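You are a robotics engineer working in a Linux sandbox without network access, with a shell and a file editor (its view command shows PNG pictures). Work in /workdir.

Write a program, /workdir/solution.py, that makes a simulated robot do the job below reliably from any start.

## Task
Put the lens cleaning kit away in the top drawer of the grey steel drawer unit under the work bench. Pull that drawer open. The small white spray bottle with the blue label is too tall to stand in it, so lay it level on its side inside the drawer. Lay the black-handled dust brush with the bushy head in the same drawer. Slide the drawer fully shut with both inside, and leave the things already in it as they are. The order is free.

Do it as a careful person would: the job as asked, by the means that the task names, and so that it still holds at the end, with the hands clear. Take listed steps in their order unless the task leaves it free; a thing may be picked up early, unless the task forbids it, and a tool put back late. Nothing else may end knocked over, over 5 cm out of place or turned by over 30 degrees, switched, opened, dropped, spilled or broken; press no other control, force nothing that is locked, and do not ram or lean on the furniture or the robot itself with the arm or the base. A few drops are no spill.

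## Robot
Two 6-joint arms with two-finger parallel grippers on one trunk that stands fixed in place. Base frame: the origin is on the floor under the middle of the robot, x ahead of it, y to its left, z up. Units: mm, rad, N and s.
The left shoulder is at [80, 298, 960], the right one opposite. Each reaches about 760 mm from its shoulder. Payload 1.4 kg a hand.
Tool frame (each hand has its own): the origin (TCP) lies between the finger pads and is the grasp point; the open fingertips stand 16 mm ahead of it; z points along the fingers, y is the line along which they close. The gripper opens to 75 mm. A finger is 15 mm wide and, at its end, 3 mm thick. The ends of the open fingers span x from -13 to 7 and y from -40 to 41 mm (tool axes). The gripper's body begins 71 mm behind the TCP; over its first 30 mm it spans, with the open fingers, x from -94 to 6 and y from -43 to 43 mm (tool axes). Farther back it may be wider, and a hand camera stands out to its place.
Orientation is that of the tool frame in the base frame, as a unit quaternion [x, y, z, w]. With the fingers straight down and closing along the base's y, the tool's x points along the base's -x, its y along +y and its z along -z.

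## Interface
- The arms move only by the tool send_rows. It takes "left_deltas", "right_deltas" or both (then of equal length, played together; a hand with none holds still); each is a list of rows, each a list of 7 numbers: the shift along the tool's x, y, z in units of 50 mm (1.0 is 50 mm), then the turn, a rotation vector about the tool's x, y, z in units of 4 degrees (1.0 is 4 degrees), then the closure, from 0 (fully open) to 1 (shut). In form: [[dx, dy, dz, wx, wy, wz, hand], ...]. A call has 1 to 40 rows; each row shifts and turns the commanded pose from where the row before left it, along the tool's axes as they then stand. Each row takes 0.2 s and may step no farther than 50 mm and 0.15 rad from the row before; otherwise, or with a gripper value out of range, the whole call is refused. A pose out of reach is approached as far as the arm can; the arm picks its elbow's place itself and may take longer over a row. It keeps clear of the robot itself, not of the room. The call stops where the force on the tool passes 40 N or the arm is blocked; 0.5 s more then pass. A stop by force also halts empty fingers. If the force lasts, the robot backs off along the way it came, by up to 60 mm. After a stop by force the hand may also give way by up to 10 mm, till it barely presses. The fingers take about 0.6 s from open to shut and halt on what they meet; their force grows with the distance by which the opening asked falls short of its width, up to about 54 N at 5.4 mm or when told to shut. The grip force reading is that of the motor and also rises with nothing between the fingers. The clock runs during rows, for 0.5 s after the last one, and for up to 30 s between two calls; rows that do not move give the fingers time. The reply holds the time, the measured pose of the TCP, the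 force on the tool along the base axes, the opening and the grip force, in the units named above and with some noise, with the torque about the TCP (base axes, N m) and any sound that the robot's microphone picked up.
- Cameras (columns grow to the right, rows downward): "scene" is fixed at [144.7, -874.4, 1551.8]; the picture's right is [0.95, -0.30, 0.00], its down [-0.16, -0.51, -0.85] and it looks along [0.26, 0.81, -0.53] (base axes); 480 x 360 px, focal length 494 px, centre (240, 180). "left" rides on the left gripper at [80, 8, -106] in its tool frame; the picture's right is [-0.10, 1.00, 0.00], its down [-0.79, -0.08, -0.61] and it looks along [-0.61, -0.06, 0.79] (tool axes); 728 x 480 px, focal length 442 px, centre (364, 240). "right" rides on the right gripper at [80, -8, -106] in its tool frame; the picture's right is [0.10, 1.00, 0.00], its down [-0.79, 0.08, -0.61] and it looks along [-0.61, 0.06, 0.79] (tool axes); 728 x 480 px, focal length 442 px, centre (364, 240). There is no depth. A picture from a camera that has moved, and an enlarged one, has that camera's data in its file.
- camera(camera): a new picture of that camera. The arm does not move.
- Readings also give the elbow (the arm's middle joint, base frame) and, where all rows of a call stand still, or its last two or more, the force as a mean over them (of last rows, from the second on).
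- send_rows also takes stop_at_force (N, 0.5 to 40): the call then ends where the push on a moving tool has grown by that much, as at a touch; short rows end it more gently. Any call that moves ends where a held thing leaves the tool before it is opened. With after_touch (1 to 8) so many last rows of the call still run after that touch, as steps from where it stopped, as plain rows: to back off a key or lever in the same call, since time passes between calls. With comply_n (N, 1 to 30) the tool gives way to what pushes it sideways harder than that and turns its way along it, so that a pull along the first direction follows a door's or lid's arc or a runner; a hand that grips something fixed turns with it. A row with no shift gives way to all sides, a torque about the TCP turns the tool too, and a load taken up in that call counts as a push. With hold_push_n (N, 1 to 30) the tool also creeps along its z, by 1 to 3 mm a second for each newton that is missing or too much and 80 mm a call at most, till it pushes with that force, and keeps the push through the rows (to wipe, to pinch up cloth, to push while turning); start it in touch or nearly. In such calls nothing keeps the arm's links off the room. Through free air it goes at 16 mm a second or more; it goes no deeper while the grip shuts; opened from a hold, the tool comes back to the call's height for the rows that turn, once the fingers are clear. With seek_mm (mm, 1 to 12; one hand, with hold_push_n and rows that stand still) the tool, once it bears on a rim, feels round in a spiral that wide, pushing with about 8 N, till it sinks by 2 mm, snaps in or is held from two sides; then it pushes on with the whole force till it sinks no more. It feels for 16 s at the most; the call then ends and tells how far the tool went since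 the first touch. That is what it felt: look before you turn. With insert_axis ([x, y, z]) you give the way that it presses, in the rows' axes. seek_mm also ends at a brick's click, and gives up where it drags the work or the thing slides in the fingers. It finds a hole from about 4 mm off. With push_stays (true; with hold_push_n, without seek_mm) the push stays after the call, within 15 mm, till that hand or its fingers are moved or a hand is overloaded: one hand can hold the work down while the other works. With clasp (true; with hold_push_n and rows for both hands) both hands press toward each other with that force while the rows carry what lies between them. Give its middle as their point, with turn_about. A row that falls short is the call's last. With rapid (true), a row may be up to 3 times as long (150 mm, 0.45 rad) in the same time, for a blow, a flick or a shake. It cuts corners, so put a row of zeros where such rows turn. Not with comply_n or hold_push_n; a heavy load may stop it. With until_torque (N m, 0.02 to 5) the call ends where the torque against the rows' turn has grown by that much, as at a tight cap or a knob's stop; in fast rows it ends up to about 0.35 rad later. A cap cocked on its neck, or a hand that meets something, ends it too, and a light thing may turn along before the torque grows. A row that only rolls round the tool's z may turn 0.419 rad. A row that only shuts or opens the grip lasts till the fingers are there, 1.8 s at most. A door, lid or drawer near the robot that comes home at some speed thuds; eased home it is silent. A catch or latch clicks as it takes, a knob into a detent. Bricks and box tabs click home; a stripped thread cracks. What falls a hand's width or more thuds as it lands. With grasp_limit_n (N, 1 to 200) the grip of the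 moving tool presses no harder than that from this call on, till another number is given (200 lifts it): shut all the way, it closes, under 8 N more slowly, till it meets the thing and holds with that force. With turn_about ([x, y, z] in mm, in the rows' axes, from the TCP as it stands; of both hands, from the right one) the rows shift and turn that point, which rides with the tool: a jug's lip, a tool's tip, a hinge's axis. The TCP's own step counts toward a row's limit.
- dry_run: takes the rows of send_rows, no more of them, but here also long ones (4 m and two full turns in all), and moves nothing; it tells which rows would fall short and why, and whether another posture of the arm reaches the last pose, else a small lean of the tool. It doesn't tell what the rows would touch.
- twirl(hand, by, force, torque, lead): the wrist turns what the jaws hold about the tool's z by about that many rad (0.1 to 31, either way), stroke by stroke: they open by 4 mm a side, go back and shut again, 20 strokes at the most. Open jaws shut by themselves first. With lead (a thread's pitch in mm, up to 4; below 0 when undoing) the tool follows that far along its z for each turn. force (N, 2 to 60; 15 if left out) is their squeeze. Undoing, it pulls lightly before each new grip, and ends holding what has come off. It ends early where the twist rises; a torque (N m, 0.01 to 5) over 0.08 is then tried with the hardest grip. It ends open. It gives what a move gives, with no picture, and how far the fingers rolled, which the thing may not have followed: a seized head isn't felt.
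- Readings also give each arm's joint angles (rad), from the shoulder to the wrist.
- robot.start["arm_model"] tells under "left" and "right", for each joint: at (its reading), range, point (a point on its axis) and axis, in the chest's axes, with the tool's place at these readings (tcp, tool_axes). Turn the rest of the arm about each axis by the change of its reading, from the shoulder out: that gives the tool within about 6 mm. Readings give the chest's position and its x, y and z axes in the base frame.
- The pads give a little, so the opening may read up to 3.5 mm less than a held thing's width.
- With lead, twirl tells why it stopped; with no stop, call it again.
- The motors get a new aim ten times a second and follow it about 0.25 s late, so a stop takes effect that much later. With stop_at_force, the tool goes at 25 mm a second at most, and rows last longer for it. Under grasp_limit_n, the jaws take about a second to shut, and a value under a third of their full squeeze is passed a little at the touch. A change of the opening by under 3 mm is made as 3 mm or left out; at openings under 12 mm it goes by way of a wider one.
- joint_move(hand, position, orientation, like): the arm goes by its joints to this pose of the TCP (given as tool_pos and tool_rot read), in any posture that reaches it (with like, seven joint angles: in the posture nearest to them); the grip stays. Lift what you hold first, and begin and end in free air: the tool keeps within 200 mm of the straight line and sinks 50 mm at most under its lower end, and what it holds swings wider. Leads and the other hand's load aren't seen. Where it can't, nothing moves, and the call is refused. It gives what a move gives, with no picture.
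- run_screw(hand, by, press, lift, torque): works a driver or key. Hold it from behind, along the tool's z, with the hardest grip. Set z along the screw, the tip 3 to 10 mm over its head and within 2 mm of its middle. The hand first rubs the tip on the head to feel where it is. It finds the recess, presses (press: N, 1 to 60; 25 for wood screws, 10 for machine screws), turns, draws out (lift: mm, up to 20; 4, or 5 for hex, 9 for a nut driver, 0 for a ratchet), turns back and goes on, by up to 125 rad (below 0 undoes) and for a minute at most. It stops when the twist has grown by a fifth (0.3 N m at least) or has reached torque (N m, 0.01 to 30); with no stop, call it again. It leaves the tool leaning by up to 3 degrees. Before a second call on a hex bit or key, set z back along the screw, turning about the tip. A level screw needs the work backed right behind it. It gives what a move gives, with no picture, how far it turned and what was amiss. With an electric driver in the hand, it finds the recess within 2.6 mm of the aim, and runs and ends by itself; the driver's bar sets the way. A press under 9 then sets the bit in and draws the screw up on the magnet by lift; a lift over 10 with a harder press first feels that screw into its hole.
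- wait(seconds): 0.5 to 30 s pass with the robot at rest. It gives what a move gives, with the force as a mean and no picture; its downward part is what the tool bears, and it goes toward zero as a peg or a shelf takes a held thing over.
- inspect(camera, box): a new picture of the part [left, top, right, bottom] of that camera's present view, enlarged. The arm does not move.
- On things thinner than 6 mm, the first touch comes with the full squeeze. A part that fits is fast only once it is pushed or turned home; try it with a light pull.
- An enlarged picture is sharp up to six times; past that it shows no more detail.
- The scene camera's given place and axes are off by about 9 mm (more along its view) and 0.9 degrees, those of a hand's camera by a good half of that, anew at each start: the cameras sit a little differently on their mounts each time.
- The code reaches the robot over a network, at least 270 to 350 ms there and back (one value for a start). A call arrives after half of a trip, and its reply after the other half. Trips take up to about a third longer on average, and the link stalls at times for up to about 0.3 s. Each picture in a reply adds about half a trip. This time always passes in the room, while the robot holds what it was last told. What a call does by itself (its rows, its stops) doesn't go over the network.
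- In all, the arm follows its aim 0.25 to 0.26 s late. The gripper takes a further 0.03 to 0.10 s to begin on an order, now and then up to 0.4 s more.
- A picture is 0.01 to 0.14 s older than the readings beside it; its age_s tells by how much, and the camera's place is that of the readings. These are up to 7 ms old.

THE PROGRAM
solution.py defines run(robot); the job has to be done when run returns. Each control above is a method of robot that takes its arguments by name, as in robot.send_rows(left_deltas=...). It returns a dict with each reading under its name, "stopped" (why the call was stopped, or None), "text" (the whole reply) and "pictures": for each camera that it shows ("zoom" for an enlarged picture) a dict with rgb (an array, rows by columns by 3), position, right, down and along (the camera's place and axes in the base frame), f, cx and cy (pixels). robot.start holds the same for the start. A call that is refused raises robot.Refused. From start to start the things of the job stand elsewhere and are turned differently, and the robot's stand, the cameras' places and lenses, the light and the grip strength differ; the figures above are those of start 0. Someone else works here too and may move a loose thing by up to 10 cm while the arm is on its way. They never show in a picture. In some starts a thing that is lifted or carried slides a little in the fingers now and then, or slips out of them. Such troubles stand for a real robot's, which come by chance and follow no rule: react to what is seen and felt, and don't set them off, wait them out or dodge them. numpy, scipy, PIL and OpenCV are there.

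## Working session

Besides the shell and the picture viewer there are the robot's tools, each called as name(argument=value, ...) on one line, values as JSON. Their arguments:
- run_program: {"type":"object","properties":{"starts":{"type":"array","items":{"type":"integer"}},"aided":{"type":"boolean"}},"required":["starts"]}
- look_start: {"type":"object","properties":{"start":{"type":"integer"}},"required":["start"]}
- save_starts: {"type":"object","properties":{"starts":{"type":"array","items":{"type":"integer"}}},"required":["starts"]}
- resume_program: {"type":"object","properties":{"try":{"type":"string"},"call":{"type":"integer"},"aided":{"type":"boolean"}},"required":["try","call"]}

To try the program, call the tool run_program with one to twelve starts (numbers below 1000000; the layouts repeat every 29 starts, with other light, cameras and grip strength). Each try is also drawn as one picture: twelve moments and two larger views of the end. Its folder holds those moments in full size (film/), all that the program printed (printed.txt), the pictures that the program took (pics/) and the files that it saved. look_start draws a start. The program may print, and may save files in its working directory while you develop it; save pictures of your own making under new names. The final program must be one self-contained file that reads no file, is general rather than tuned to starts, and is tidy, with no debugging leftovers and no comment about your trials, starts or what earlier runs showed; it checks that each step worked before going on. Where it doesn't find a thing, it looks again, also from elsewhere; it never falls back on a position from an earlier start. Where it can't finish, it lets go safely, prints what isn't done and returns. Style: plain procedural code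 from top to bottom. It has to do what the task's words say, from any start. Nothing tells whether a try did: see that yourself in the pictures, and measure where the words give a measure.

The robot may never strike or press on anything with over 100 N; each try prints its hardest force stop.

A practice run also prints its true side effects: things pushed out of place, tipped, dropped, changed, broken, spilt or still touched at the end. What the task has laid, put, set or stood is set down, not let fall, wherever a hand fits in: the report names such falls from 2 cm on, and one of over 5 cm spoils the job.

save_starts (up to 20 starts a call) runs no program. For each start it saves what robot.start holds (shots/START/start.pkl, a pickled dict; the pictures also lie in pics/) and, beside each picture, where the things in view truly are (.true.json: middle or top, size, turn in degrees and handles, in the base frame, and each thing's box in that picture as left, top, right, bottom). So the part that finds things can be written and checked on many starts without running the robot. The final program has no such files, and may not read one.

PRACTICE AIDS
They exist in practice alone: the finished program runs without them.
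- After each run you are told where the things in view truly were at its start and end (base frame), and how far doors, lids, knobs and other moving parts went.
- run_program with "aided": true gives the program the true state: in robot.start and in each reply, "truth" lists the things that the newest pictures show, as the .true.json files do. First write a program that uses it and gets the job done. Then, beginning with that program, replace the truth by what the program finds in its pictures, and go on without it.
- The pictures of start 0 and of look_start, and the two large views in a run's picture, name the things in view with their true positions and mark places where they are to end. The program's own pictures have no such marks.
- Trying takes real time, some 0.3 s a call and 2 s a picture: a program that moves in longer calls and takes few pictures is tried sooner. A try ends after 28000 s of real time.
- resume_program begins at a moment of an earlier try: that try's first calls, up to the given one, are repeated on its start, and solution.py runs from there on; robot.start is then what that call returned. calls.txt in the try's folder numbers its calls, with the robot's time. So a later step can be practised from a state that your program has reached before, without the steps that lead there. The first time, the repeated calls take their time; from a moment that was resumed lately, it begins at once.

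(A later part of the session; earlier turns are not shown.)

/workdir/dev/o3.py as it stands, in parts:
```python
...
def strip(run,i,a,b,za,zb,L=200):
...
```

run_program(starts=[1012,1013,1014,1015,1016,1017,1018,1019,1020,1021,1022,1023])

```text
start 1012: the program ran to its end; ended at 670 s after 303 calls; force stops 0; side effects: none; picture: runs/029_start1012/film.png
truly, at the start (base frame, mm): top drawer middle [729.0, -12.0, 560.0], slid to 0.0 (shut 0.0, open 380.0); lens cleaner spray middle [731.0, 143.0, 801.0], turned 64.0 degrees; dust brush middle [594.0, -64.0, 756.0], turned 126.0 degrees
truly, at the end (base frame, mm): top drawer middle [729.0, -12.0, 560.0], slid to 0.1 (shut 0.0, open 380.0)
truly, parts that move: top drawer slides from 0 (shut) to 380 (open) mm: 0 at the start, 0 to 318.8 on the way, 0.1 at the end; lens cleaner pump head slides from 0 (shut) to 5 (open) mm: -0 at the start, -0 to -0 on the way, -0 at the end; second drawer slides from 0 (shut) to 380 (open) mm: 0 at the start, 0 to 0 on the way, 0 at the end; third drawer slides from 0 (shut) to 380 (open) mm: 0 at the start, 0 to 0 on the way, 0 at the end; red card case lid turns from 0 (shut) to 125 (open) degrees: -0 at the start, -0 to -0 on the way, -0 at the end; right cupboard door turns from 0 (shut) to 128 (open) degrees: 118 at the start, 118 to 118 on the way, 118 at the end; shutter button slides from 0 (shut) to 2 (open) mm: -0 at the start, -0 to -0 on the way, -0 at the end; camera power dial turns from 0 (shut) to 45 (open) degrees: 0 at the start, 0 to 0 on the way, 0 at the end

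start 1013: the program ran to its end; ended at 484 s after 235 calls; force stops 0; side effects: none; picture: runs/029_start1013/film.png
truly, at the start (base frame, mm): top drawer middle [450.0, -469.0, 560.0], slid to 0.0 (shut 0.0, open 380.0); lens cleaner spray middle [638.0, -315.0, 801.0], turned -172.0 degrees; dust brush middle [384.0, -405.0, 756.0], turned -9.0 degrees; lens cleaner pump head middle [638.0, -315.0, 875.0], slid to -0.0 (shut 0.0, open 5.0); small lens hood middle [403.0, -561.0, 757.0], turned -165.0 degrees; pen middle [331.0, -582.0, 745.0], turned -91.0 degrees; camera battery middle [546.0, -540.0, 750.0], turned -155.0 degrees; gear log book middle [223.0, -632.0, 746.0], turned -179.0 degrees; camera lens cap middle [458.0, -654.0, 772.0], turned -175.0 degrees; cupboard wing latch middle [635.0, -535.0, 1172.0], turned to 90.0 degrees (shut 0.0, open 90.0)
truly, at the end (base frame, mm): top drawer middle [450.0, -469.0, 560.0], slid to 0.2 (shut 0.0, open 380.0)
truly, parts that move: top drawer slides from 0 (shut) to 380 (open) mm: 0 at the start, 0 to 315.5 on the way, 0.2 at the end; lens cleaner pump head slides from 0 (shut) to 5 (open) mm: -0 at the start, -0 to -0 on the way, -0 at the end; cupboard wing latch turns from 0 (shut) to 90 (open) degrees: 90 at the start, 90 to 90 on the way, 90 at the end; second drawer slides from 0 (shut) to 380 (open) mm: 0 at the start, 0 to 0 on the way, 0 at the end; third drawer slides from 0 (shut) to 380 (open) mm: 0 at the start, 0 to 0 on the way, 0 at the end; red card case lid turns from 0 (shut) to 125 (open) degrees: -0 at the start, -0 to -0 on the way, -0 at the end; right cupboard door turns from 0 (shut) to 128 (open) degrees: 118 at the start, 118 to 118 on the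 way, 118 at the end; camera battery door turns from 0 (shut) to 120 (open) degrees: 0 at the start, 0 to 0 on the way, 0 at the end

start 1014: the program ran to its end; ended at 459 s after 222 calls; force stops 0; side effects: none; picture: runs/029_start1014/film.png
truly, at the start (base frame, mm): top drawer middle [700.0, -203.0, 560.0], slid to 0.0 (shut 0.0, open 380.0); lens cleaner spray middle [753.0, -84.0, 801.0], turned -6.0 degrees; dust brush middle [470.0, -230.0, 756.0], turned -34.0 degrees; pen middle [668.0, -364.0, 745.0], turned -56.0 degrees; gear log book middle [608.0, -466.0, 746.0], turned -144.0 degrees; small lens hood middle [714.0, -305.0, 757.0], turned -130.0 degrees; lens cleaner pump head middle [753.0, -84.0, 875.0], slid to -0.0 (shut 0.0, open 5.0)
truly, at the end (base frame, mm): top drawer middle [700.0, -203.0, 560.0], slid to 0.1 (shut 0.0, open 380.0)
truly, parts that move: top drawer slides from 0 (shut) to 380 (open) mm: 0 at the start, 0 to 313 on the way, 0.1 at the end; lens cleaner pump head slides from 0 (shut) to 5 (open) mm: -0 at the start, -0 to -0 on the way, -0 at the end; second drawer slides from 0 (shut) to 380 (open) mm: 0 at the start, 0 to 0 on the way, 0 at the end; third drawer slides from 0 (shut) to 380 (open) mm: 0 at the start, 0 to 0 on the way, 0 at the end; red card case lid turns from 0 (shut) to 125 (open) degrees: -0 at the start, -0 to -0 on the way, -0 at the end; camera battery door turns from 0 (shut) to 120 (open) degrees: 0 at the start, 0 to 0 on the way, 0 at the end; right cupboard door turns from 0 (shut) to 128 (open) degrees: 118 at the start, 118 to 118 on the way, 118 at the end; shutter button slides from 0 (shut) to 2 (open) mm: -0 at the start, -0 to -0 on the way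, -0 at the end

start 1015: the program ran to its end; ended at 532 s after 256 calls; force stops 0; side effects: none; picture: runs/029_start1015/film.png
truly, at the start (base frame, mm): top drawer middle [654.0, 396.0, 560.0], slid to 0.0 (shut 0.0, open 380.0); lens cleaner spray middle [541.0, 434.0, 801.0], turned -60.0 degrees; dust brush middle [629.0, 226.0, 756.0], turned -159.0 degrees; lens cleaner pump head middle [541.0, 434.0, 875.0], slid to -0.0 (shut 0.0, open 5.0); ultra-wide lens aperture ring middle [260.0, 865.0, 760.0], turned to 0.0 degrees (shut 0.0, open 51.0); rear lens cap middle [260.0, 865.0, 747.0], turned -70.0 degrees
truly, at the end (base frame, mm): top drawer middle [654.0, 396.0, 560.0], slid to 0.1 (shut 0.0, open 380.0)
truly, parts that move: top drawer slides from 0 (shut) to 380 (open) mm: 0 at the start, 0 to 312.1 on the way, 0.1 at the end; lens cleaner pump head slides from 0 (shut) to 5 (open) mm: -0 at the start, -0 to -0 on the way, -0 at the end; ultra-wide lens aperture ring turns from 0 (shut) to 51 (open) degrees: 0 at the start, 0 to 0 on the way, 0 at the end; cupboard wing latch turns from 0 (shut) to 90 (open) degrees: 90 at the start, 90 to 90 on the way, 90 at the end; second drawer slides from 0 (shut) to 380 (open) mm: 0 at the start, 0 to 0 on the way, 0 at the end; third drawer slides from 0 (shut) to 380 (open) mm: 0 at the start, 0 to 0 on the way, 0 at the end; red card case lid turns from 0 (shut) to 125 (open) degrees: -0 at the start, -0 to -0 on the way, -0 at the end; right cupboard door turns from 0 (shut) to 128 (open) degrees: 118 at the start, 118 to 118 on the way, 118 at the end
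Putting the dust brush away: the dust brush isn't between the fingers.

start 1016: the program ran to its end; ended at 544 s after 262 calls; force stops 0; side effects: none; picture: runs/029_start1016/film.png
truly, at the start (base frame, mm): top drawer middle [758.0, 8.0, 560.0], slid to 0.0 (shut 0.0, open 380.0); lens cleaner spray middle [689.0, 18.0, 801.0], turned -176.0 degrees; dust brush middle [644.0, -147.0, 756.0], turned 103.0 degrees; lens cleaner pump head middle [689.0, 18.0, 875.0], slid to -0.0 (shut 0.0, open 5.0)
truly, at the end (base frame, mm): top drawer middle [758.0, 8.0, 560.0], slid to -0.0 (shut 0.0, open 380.0)
truly, parts that move: top drawer slides from 0 (shut) to 380 (open) mm: 0 at the start, 0 to 314.4 on the way, -0 at the end; lens cleaner pump head slides from 0 (shut) to 5 (open) mm: -0 at the start, -0 to -0 on the way, -0 at the end; second drawer slides from 0 (shut) to 380 (open) mm: 0 at the start, 0 to 0 on the way, 0 at the end; third drawer slides from 0 (shut) to 380 (open) mm: 0 at the start, 0 to 0 on the way, 0 at the end; red card case lid turns from 0 (shut) to 125 (open) degrees: -0 at the start, -0 to -0 on the way, -0 at the end; shutter button slides from 0 (shut) to 2 (open) mm: -0 at the start, -0 to -0 on the way, -0 at the end; camera power dial turns from 0 (shut) to 45 (open) degrees: 0 at the start, 0 to 0 on the way, 0 at the end; camera battery door turns from 0 (shut) to 120 (open) degrees: 0 at the start, 0 to 0 on the way, 0 at the end

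start 1017: the program ran to its end; ended at 534 s after 268 calls; force stops 0; side effects: none; picture: runs/029_start1017/film.png
truly, at the start (base frame, mm): top drawer middle [700.0, 200.0, 560.0], slid to 0.0 (shut 0.0, open 380.0); lens cleaner spray middle [554.0, 121.0, 801.0], turned -35.0 degrees; dust brush middle [693.0, 94.0, 756.0], turned 62.0 degrees; lens cleaner pump head middle [554.0, 121.0, 875.0], slid to -0.0 (shut 0.0, open 5.0); camera battery middle [699.0, 320.0, 750.0], turned -28.0 degrees; cupboard wing latch middle [641.0, 388.0, 1172.0], turned to 90.0 degrees (shut 0.0, open 90.0)
truly, at the end (base frame, mm): top drawer middle [700.0, 200.0, 560.0], slid to 0.1 (shut 0.0, open 380.0); lens cleaner spray middle [670.0, 158.0, 563.0], turned 42.0 degrees; dust brush middle [664.0, 255.0, 555.0], turned 135.0 degrees; cupboard wing latch middle [641.0, 388.0, 1172.0], turned to 90.0 degrees (shut 0.0, open 90.0)
truly, parts that move: top drawer slides from 0 (shut) to 380 (open) mm: 0 at the start, 0 to 313.9 on the way, 0.1 at the end; lens cleaner pump head slides from 0 (shut) to 5 (open) mm: -0 at the start, -0 to -0 on the way, -0 at the end; cupboard wing latch turns from 0 (shut) to 90 (open) degrees: 90 at the start, 90 to 90 on the way, 90 at the end; second drawer slides from 0 (shut) to 380 (open) mm: 0 at the start, 0 to 0 on the way, 0 at the end; third drawer slides from 0 (shut) to 380 (open) mm: 0 at the start, 0 to 0 on the way, 0 at the end; red card case lid turns from 0 (shut) to 125 (open) degrees: -0 at the start, -0 to -0 on the way, -0 at the end; right cupboard door turns from 0 (shut) to 128 (open) degrees: 118 at the start, 118 to 118 on the way, 118 at the end; camera power dial turns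 from 0 (shut) to 45 (open) degrees: 0 at the start, 0 to 0 on the way, 0 at the end

start 1018: the program ran to its end; ended at 446 s after 225 calls; force stops 0; side effects: none; picture: runs/029_start1018/film.png
truly, at the start (base frame, mm): top drawer middle [716.0, -249.0, 560.0], slid to 0.0 (shut 0.0, open 380.0); lens cleaner spray middle [675.0, -53.0, 801.0], turned -25.0 degrees; dust brush middle [594.0, -184.0, 756.0], turned -110.0 degrees; lens cleaner pump head middle [675.0, -53.0, 875.0], slid to -0.0 (shut 0.0, open 5.0); pen middle [694.0, -412.0, 745.0], turned -52.0 degrees; small lens hood middle [737.0, -350.0, 757.0], turned -126.0 degrees
truly, at the end (base frame, mm): top drawer middle [716.0, -249.0, 560.0], slid to 0.2 (shut 0.0, open 380.0)
truly, parts that move: top drawer slides from 0 (shut) to 380 (open) mm: 0 at the start, 0 to 314.4 on the way, 0.2 at the end; lens cleaner pump head slides from 0 (shut) to 5 (open) mm: -0 at the start, -0 to -0 on the way, -0 at the end; second drawer slides from 0 (shut) to 380 (open) mm: 0 at the start, 0 to 0 on the way, 0 at the end; third drawer slides from 0 (shut) to 380 (open) mm: 0 at the start, 0 to 0 on the way, 0 at the end; red card case lid turns from 0 (shut) to 125 (open) degrees: -0 at the start, -0 to -0 on the way, -0 at the end; cupboard wing latch turns from 0 (shut) to 90 (open) degrees: 90 at the start, 90 to 90 on the way, 90 at the end; camera power dial turns from 0 (shut) to 45 (open) degrees: 0 at the start, 0 to 0 on the way, 0 at the end; right cupboard door turns from 0 (shut) to 128 (open) degrees: 118 at the start, 118 to 118 on the way, 118 at the end

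start 1019: the program ran to its end; ended at 514 s after 247 calls; force stops 0; side effects: none; picture: runs/029_start1019/film.png
truly, at the start (base frame, mm): top drawer middle [754.0, 4.0, 560.0], slid to 0.0 (shut 0.0, open 380.0); lens cleaner spray middle [713.0, 180.0, 801.0], turned -154.0 degrees; dust brush middle [643.0, -138.0, 756.0], turned -8.0 degrees; lens cleaner pump head middle [713.0, 180.0, 875.0], slid to -0.0 (shut 0.0, open 5.0)
truly, at the end (base frame, mm): top drawer middle [754.0, 4.0, 560.0], slid to -0.0 (shut 0.0, open 380.0)
truly, parts that move: top drawer slides from 0 (shut) to 380 (open) mm: 0 at the start, 0 to 315.3 on the way, -0 at the end; lens cleaner pump head slides from 0 (shut) to 5 (open) mm: -0 at the start, -0 to -0 on the way, -0 at the end; second drawer slides from 0 (shut) to 380 (open) mm: 0 at the start, 0 to 0 on the way, 0 at the end; third drawer slides from 0 (shut) to 380 (open) mm: 0 at the start, 0 to 0 on the way, 0 at the end; red card case lid turns from 0 (shut) to 125 (open) degrees: -0 at the start, -0 to -0 on the way, -0 at the end; cupboard wing latch turns from 0 (shut) to 90 (open) degrees: 90 at the start, 90 to 90 on the way, 90 at the end; right cupboard door turns from 0 (shut) to 128 (open) degrees: 118 at the start, 118 to 118 on the way, 118 at the end; camera power dial turns from 0 (shut) to 45 (open) degrees: 0 at the start, 0 to 0 on the way, 0 at the end

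start 1020: the program ran to its end; ended at 627 s after 299 calls; force stops 0; side effects: none; picture: runs/029_start1020/film.png
truly, at the start (base frame, mm): top drawer middle [767.0, 42.0, 560.0], slid to 0.0 (shut 0.0, open 380.0); lens cleaner spray middle [550.0, 83.0, 801.0], turned 58.0 degrees; dust brush middle [730.0, -103.0, 756.0], turned -81.0 degrees; lens cleaner pump head middle [550.0, 83.0, 875.0], slid to -0.0 (shut 0.0, open 5.0)
truly, at the end (base frame, mm): top drawer middle [767.0, 42.0, 560.0], slid to 0.0 (shut 0.0, open 380.0)
truly, parts that move: top drawer slides from 0 (shut) to 380 (open) mm: 0 at the start, 0 to 315.2 on the way, 0 at the end; lens cleaner pump head slides from 0 (shut) to 5 (open) mm: -0 at the start, -0 to -0 on the way, -0 at the end; second drawer slides from 0 (shut) to 380 (open) mm: 0 at the start, 0 to 0 on the way, 0 at the end; third drawer slides from 0 (shut) to 380 (open) mm: 0 at the start, 0 to 0 on the way, 0 at the end; red card case lid turns from 0 (shut) to 125 (open) degrees: -0 at the start, -0 to -0 on the way, -0 at the end; shutter button slides from 0 (shut) to 2 (open) mm: -0 at the start, -0 to -0 on the way, -0 at the end; camera battery door turns from 0 (shut) to 120 (open) degrees: 0 at the start, 0 to 0 on the way, 0 at the end; camera power dial turns from 0 (shut) to 45 (open) degrees: 0 at the start, 0 to 0 on the way, 0 at the end

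start 1021: the program ran to its end; ended at 506 s after 248 calls; force stops 0; side effects: none; picture: runs/029_start1021/film.png
truly, at the start (base frame, mm): top drawer middle [787.0, 64.0, 560.0], slid to 0.0 (shut 0.0, open 380.0); lens cleaner spray middle [702.0, 145.0, 801.0], turned 67.0 degrees; dust brush middle [679.0, -168.0, 756.0], turned -11.0 degrees; lens cleaner pump head middle [702.0, 145.0, 875.0], slid to -0.0 (shut 0.0, open 5.0)
truly, at the end (base frame, mm): top drawer middle [787.0, 64.0, 560.0], slid to 0.0 (shut 0.0, open 380.0)
truly, parts that move: top drawer slides from 0 (shut) to 380 (open) mm: 0 at the start, 0 to 316.6 on the way, 0 at the end; lens cleaner pump head slides from 0 (shut) to 5 (open) mm: -0 at the start, -0 to -0 on the way, -0 at the end; second drawer slides from 0 (shut) to 380 (open) mm: 0 at the start, 0 to 0 on the way, 0 at the end; third drawer slides from 0 (shut) to 380 (open) mm: 0 at the start, 0 to 0 on the way, 0 at the end; red card case lid turns from 0 (shut) to 125 (open) degrees: -0 at the start, -0 to -0 on the way, -0 at the end; right cupboard door turns from 0 (shut) to 128 (open) degrees: 118 at the start, 118 to 118 on the way, 118 at the end; camera power dial turns from 0 (shut) to 45 (open) degrees: 0 at the start, 0 to 0 on the way, 0 at the end; shutter button slides from 0 (shut) to 2 (open) mm: -0 at the start, -0 to -0 on the way, -0 at the end

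start 1022: the program ran to its end; ended at 521 s after 267 calls; force stops 0; side effects: none; picture: runs/029_start1022/film.png
truly, at the start (base frame, mm): top drawer middle [664.0, 212.0, 560.0], slid to 0.0 (shut 0.0, open 380.0); lens cleaner spray middle [572.0, 259.0, 801.0], turned 147.0 degrees; dust brush middle [655.0, 93.0, 756.0], turned 142.0 degrees; ultra-wide lens front cap middle [287.0, 694.0, 799.0], turned -72.0 degrees; ultra-wide lens focus ring middle [287.0, 694.0, 787.0], turned to 0.0 degrees (shut 0.0, open 120.0); ultra-wide lens middle [287.0, 694.0, 771.0], turned -72.0 degrees; ultra-wide lens aperture ring middle [287.0, 694.0, 760.0], turned to 0.0 degrees (shut 0.0, open 51.0); rear lens cap middle [287.0, 694.0, 747.0], turned -72.0 degrees; right cupboard door middle [641.0, 532.0, 990.0], turned to 118.0 degrees (shut 0.0, open 128.0); cupboard wing latch middle [602.0, 399.0, 1172.0], turned to 90.0 degrees (shut 0.0, open 90.0); lens cleaner pump head middle [572.0, 259.0, 875.0], slid to -0.0 (shut 0.0, open 5.0)
truly, at the end (base frame, mm): top drawer middle [664.0, 212.0, 560.0], slid to 0.2 (shut 0.0, open 380.0); lens cleaner spray middle [598.0, 305.0, 563.0], turned -3.0 degrees; dust brush middle [615.0, 183.0, 559.0], turned -2.0 degrees; right cupboard door middle [641.0, 532.0, 990.0], turned to 118.0 degrees (shut 0.0, open 128.0); cupboard wing latch middle [602.0, 399.0, 1172.0], turned to 90.0 degrees (shut 0.0, open 90.0)
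truly, parts that move: top drawer slides from 0 (shut) to 380 (open) mm: 0 at the start, 0 to 311.5 on the way, 0.2 at the end; ultra-wide lens focus ring turns from 0 (shut) to 120 (open) degrees: 0 at the start, 0 to 0 on the way, 0 at the end; ultra-wide lens aperture ring turns from 0 (shut) to 51 (open) degrees: 0 at the start, 0 to 0 on the way, 0 at the end; right cupboard door turns from 0 (shut) to 128 (open) degrees: 118 at the start, 118 to 118 on the way, 118 at the end; cupboard wing latch turns from 0 (shut) to 90 (open) degrees: 90 at the start, 90 to 90 on the way, 90 at the end; lens cleaner pump head slides from 0 (shut) to 5 (open) mm: -0 at the start, -0 to -0 on the way, -0 at the end; second drawer slides from 0 (shut) to 380 (open) mm: 0 at the start, 0 to 0 on the way, 0 at the end; third drawer slides from 0 (shut) to 380 (open) mm: 0 at the start, 0 to 0 on the way, 0 at the end

start 1023: the program ran to its end; ended at 560 s after 277 calls; force stops 0; side effects: none; picture: runs/029_start1023/film.png
truly, at the start (base frame, mm): top drawer middle [651.0, 283.0, 560.0], slid to 0.0 (shut 0.0, open 380.0); lens cleaner spray middle [611.0, 254.0, 801.0], turned -1.0 degrees; dust brush middle [702.0, -7.0, 756.0], turned -53.0 degrees; ultra-wide lens front cap middle [269.0, 762.0, 799.0], turned -71.0 degrees; ultra-wide lens focus ring middle [269.0, 762.0, 787.0], turned to 0.0 degrees (shut 0.0, open 120.0); ultra-wide lens middle [269.0, 762.0, 771.0], turned -71.0 degrees; ultra-wide lens aperture ring middle [269.0, 762.0, 760.0], turned to 0.0 degrees (shut 0.0, open 51.0); rear lens cap middle [269.0, 762.0, 747.0], turned -71.0 degrees; right cupboard door middle [626.0, 604.0, 990.0], turned to 118.0 degrees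 (shut 0.0, open 128.0); reportage lens front cap middle [288.0, 876.0, 829.0], turned -38.0 degrees; wide-angle lens middle [176.0, 864.0, 792.0], turned -26.0 degrees; reportage lens focus ring middle [288.0, 876.0, 799.0], turned to 0.0 degrees (shut 0.0, open 120.0); lens cleaner pump head middle [611.0, 254.0, 875.0], slid to -0.0 (shut 0.0, open 5.0); reportage lens middle [288.0, 876.0, 786.0], turned -38.0 degrees
truly, at the end (base frame, mm): top drawer middle [651.0, 283.0, 560.0], slid to 0.2 (shut 0.0, open 380.0); lens cleaner spray middle [598.0, 366.0, 563.0], turned 26.0 degrees; dust brush middle [638.0, 218.0, 551.0], turned -44.0 degrees; wide-angle lens front cap middle [176.0, 864.0, 841.0], turned -26.0 degrees; wide-angle lens focus ring middle [176.0, 864.0, 804.0], turned to 0.0 degrees (shut 0.0, open 120.0); reportage lens front cap middle [288.0, 876.0, 829.0], turned -38.0 degrees; wide-angle lens middle [176.0, 864.0, 792.0], turned -26.0 degrees; ultra-wide lens front cap middle [269.0, 762.0, 799.0], turned -71.0 degrees; ultra-wide lens focus ring middle [269.0, 762.0, 787.0], turned to 0.0 degrees (shut 0.0, open 120.0); reportage lens focus ring middle [288.0, 876.0, 799.0], turned to 0.0 degrees (shut 0.0, open 120.0); ultra-wide lens middle [269.0, 762.0, 771.0], turned -71.0 degrees; reportage lens middle [288.0, 876.0, 786.0], turned -38.0 degrees; ultra-wide lens aperture ring middle [269.0, 762.0, 760.0], turned to 0.0 degrees (shut 0.0, open 51.0); rear lens cap middle [176.0, 864.0, 747.0], turned -26.0 degrees; rear lens cap middle [269.0, 762.0, 747.0], turned -71.0 degrees; left cupboard door middle [303.0, 1152.0, 990.0], turned to 0.0 degrees (shut 0.0, open 125.0)
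truly, parts that move: top drawer slides from 0 (shut) to 380 (open) mm: 0 at the start, 0 to 314.1 on the way, 0.2 at the end; ultra-wide lens focus ring turns from 0 (shut) to 120 (open) degrees: 0 at the start, 0 to 0 on the way, 0 at the end; ultra-wide lens aperture ring turns from 0 (shut) to 51 (open) degrees: 0 at the start, 0 to 0 on the way, 0 at the end; right cupboard door turns from 0 (shut) to 128 (open) degrees: 118 at the start, 118 to 118 on the way, 118 at the end; reportage lens focus ring turns from 0 (shut) to 120 (open) degrees: 0 at the start, 0 to 0 on the way, 0 at the end; lens cleaner pump head slides from 0 (shut) to 5 (open) mm: -0 at the start, -0 to -0 on the way, -0 at the end; second drawer slides from 0 (shut) to 380 (open) mm: 0 at the start, 0 to 0 on the way, 0 at the end; third drawer slides from 0 (shut) to 380 (open) mm: 0 at the start, 0 to 0 on the way, 0 at the end
```

```bash
cd /workdir && cat > dev/sheet.py <<'E'
import glob,sys,cv2,json,numpy as np
# the picture after the last close-up of the brush = the check of the brush in the drawer
ims=[]
for d in sorted(glob.glob(f'/workdir/runs/{sys.argv[1]}_*')):
    calls=[l.split()[-1] for l in open(d+'/calls.txt') if l.strip() and l.split()[0].isdigit()]
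    cams=[i for i,c in enumerate(calls) if c=='camera']
    P=[p for p in sorted(glob.glob(d+'/pics/*.png')) if '/000_' not in p];assert len(P)==len(cams)
    k=max(j for j,i in enumerate(cams[:-1]) if calls[i+1]=='send_rows')+1
    im=cv2.imread(P[k]);im=cv2.resize((255*(im/255)**0.75).astype(np.uint8),(500,330));cv2.putText(im,d.split('start')[1],(5,25),0,0.9,(0,0,255),2);ims.append(im)
while len(ims)%4: ims.append(ims[0]*0)
cv2.imwrite('/workdir/dev/a.png',np.vstack([np.hstack(ims[i:i+4]) for i in range(0,len(ims),4)]))
E
python3 dev/sheet.py 029; cat runs/029*/printed.txt
```

```text
Putting the dust brush away: the dust brush isn't between the fingers.
```

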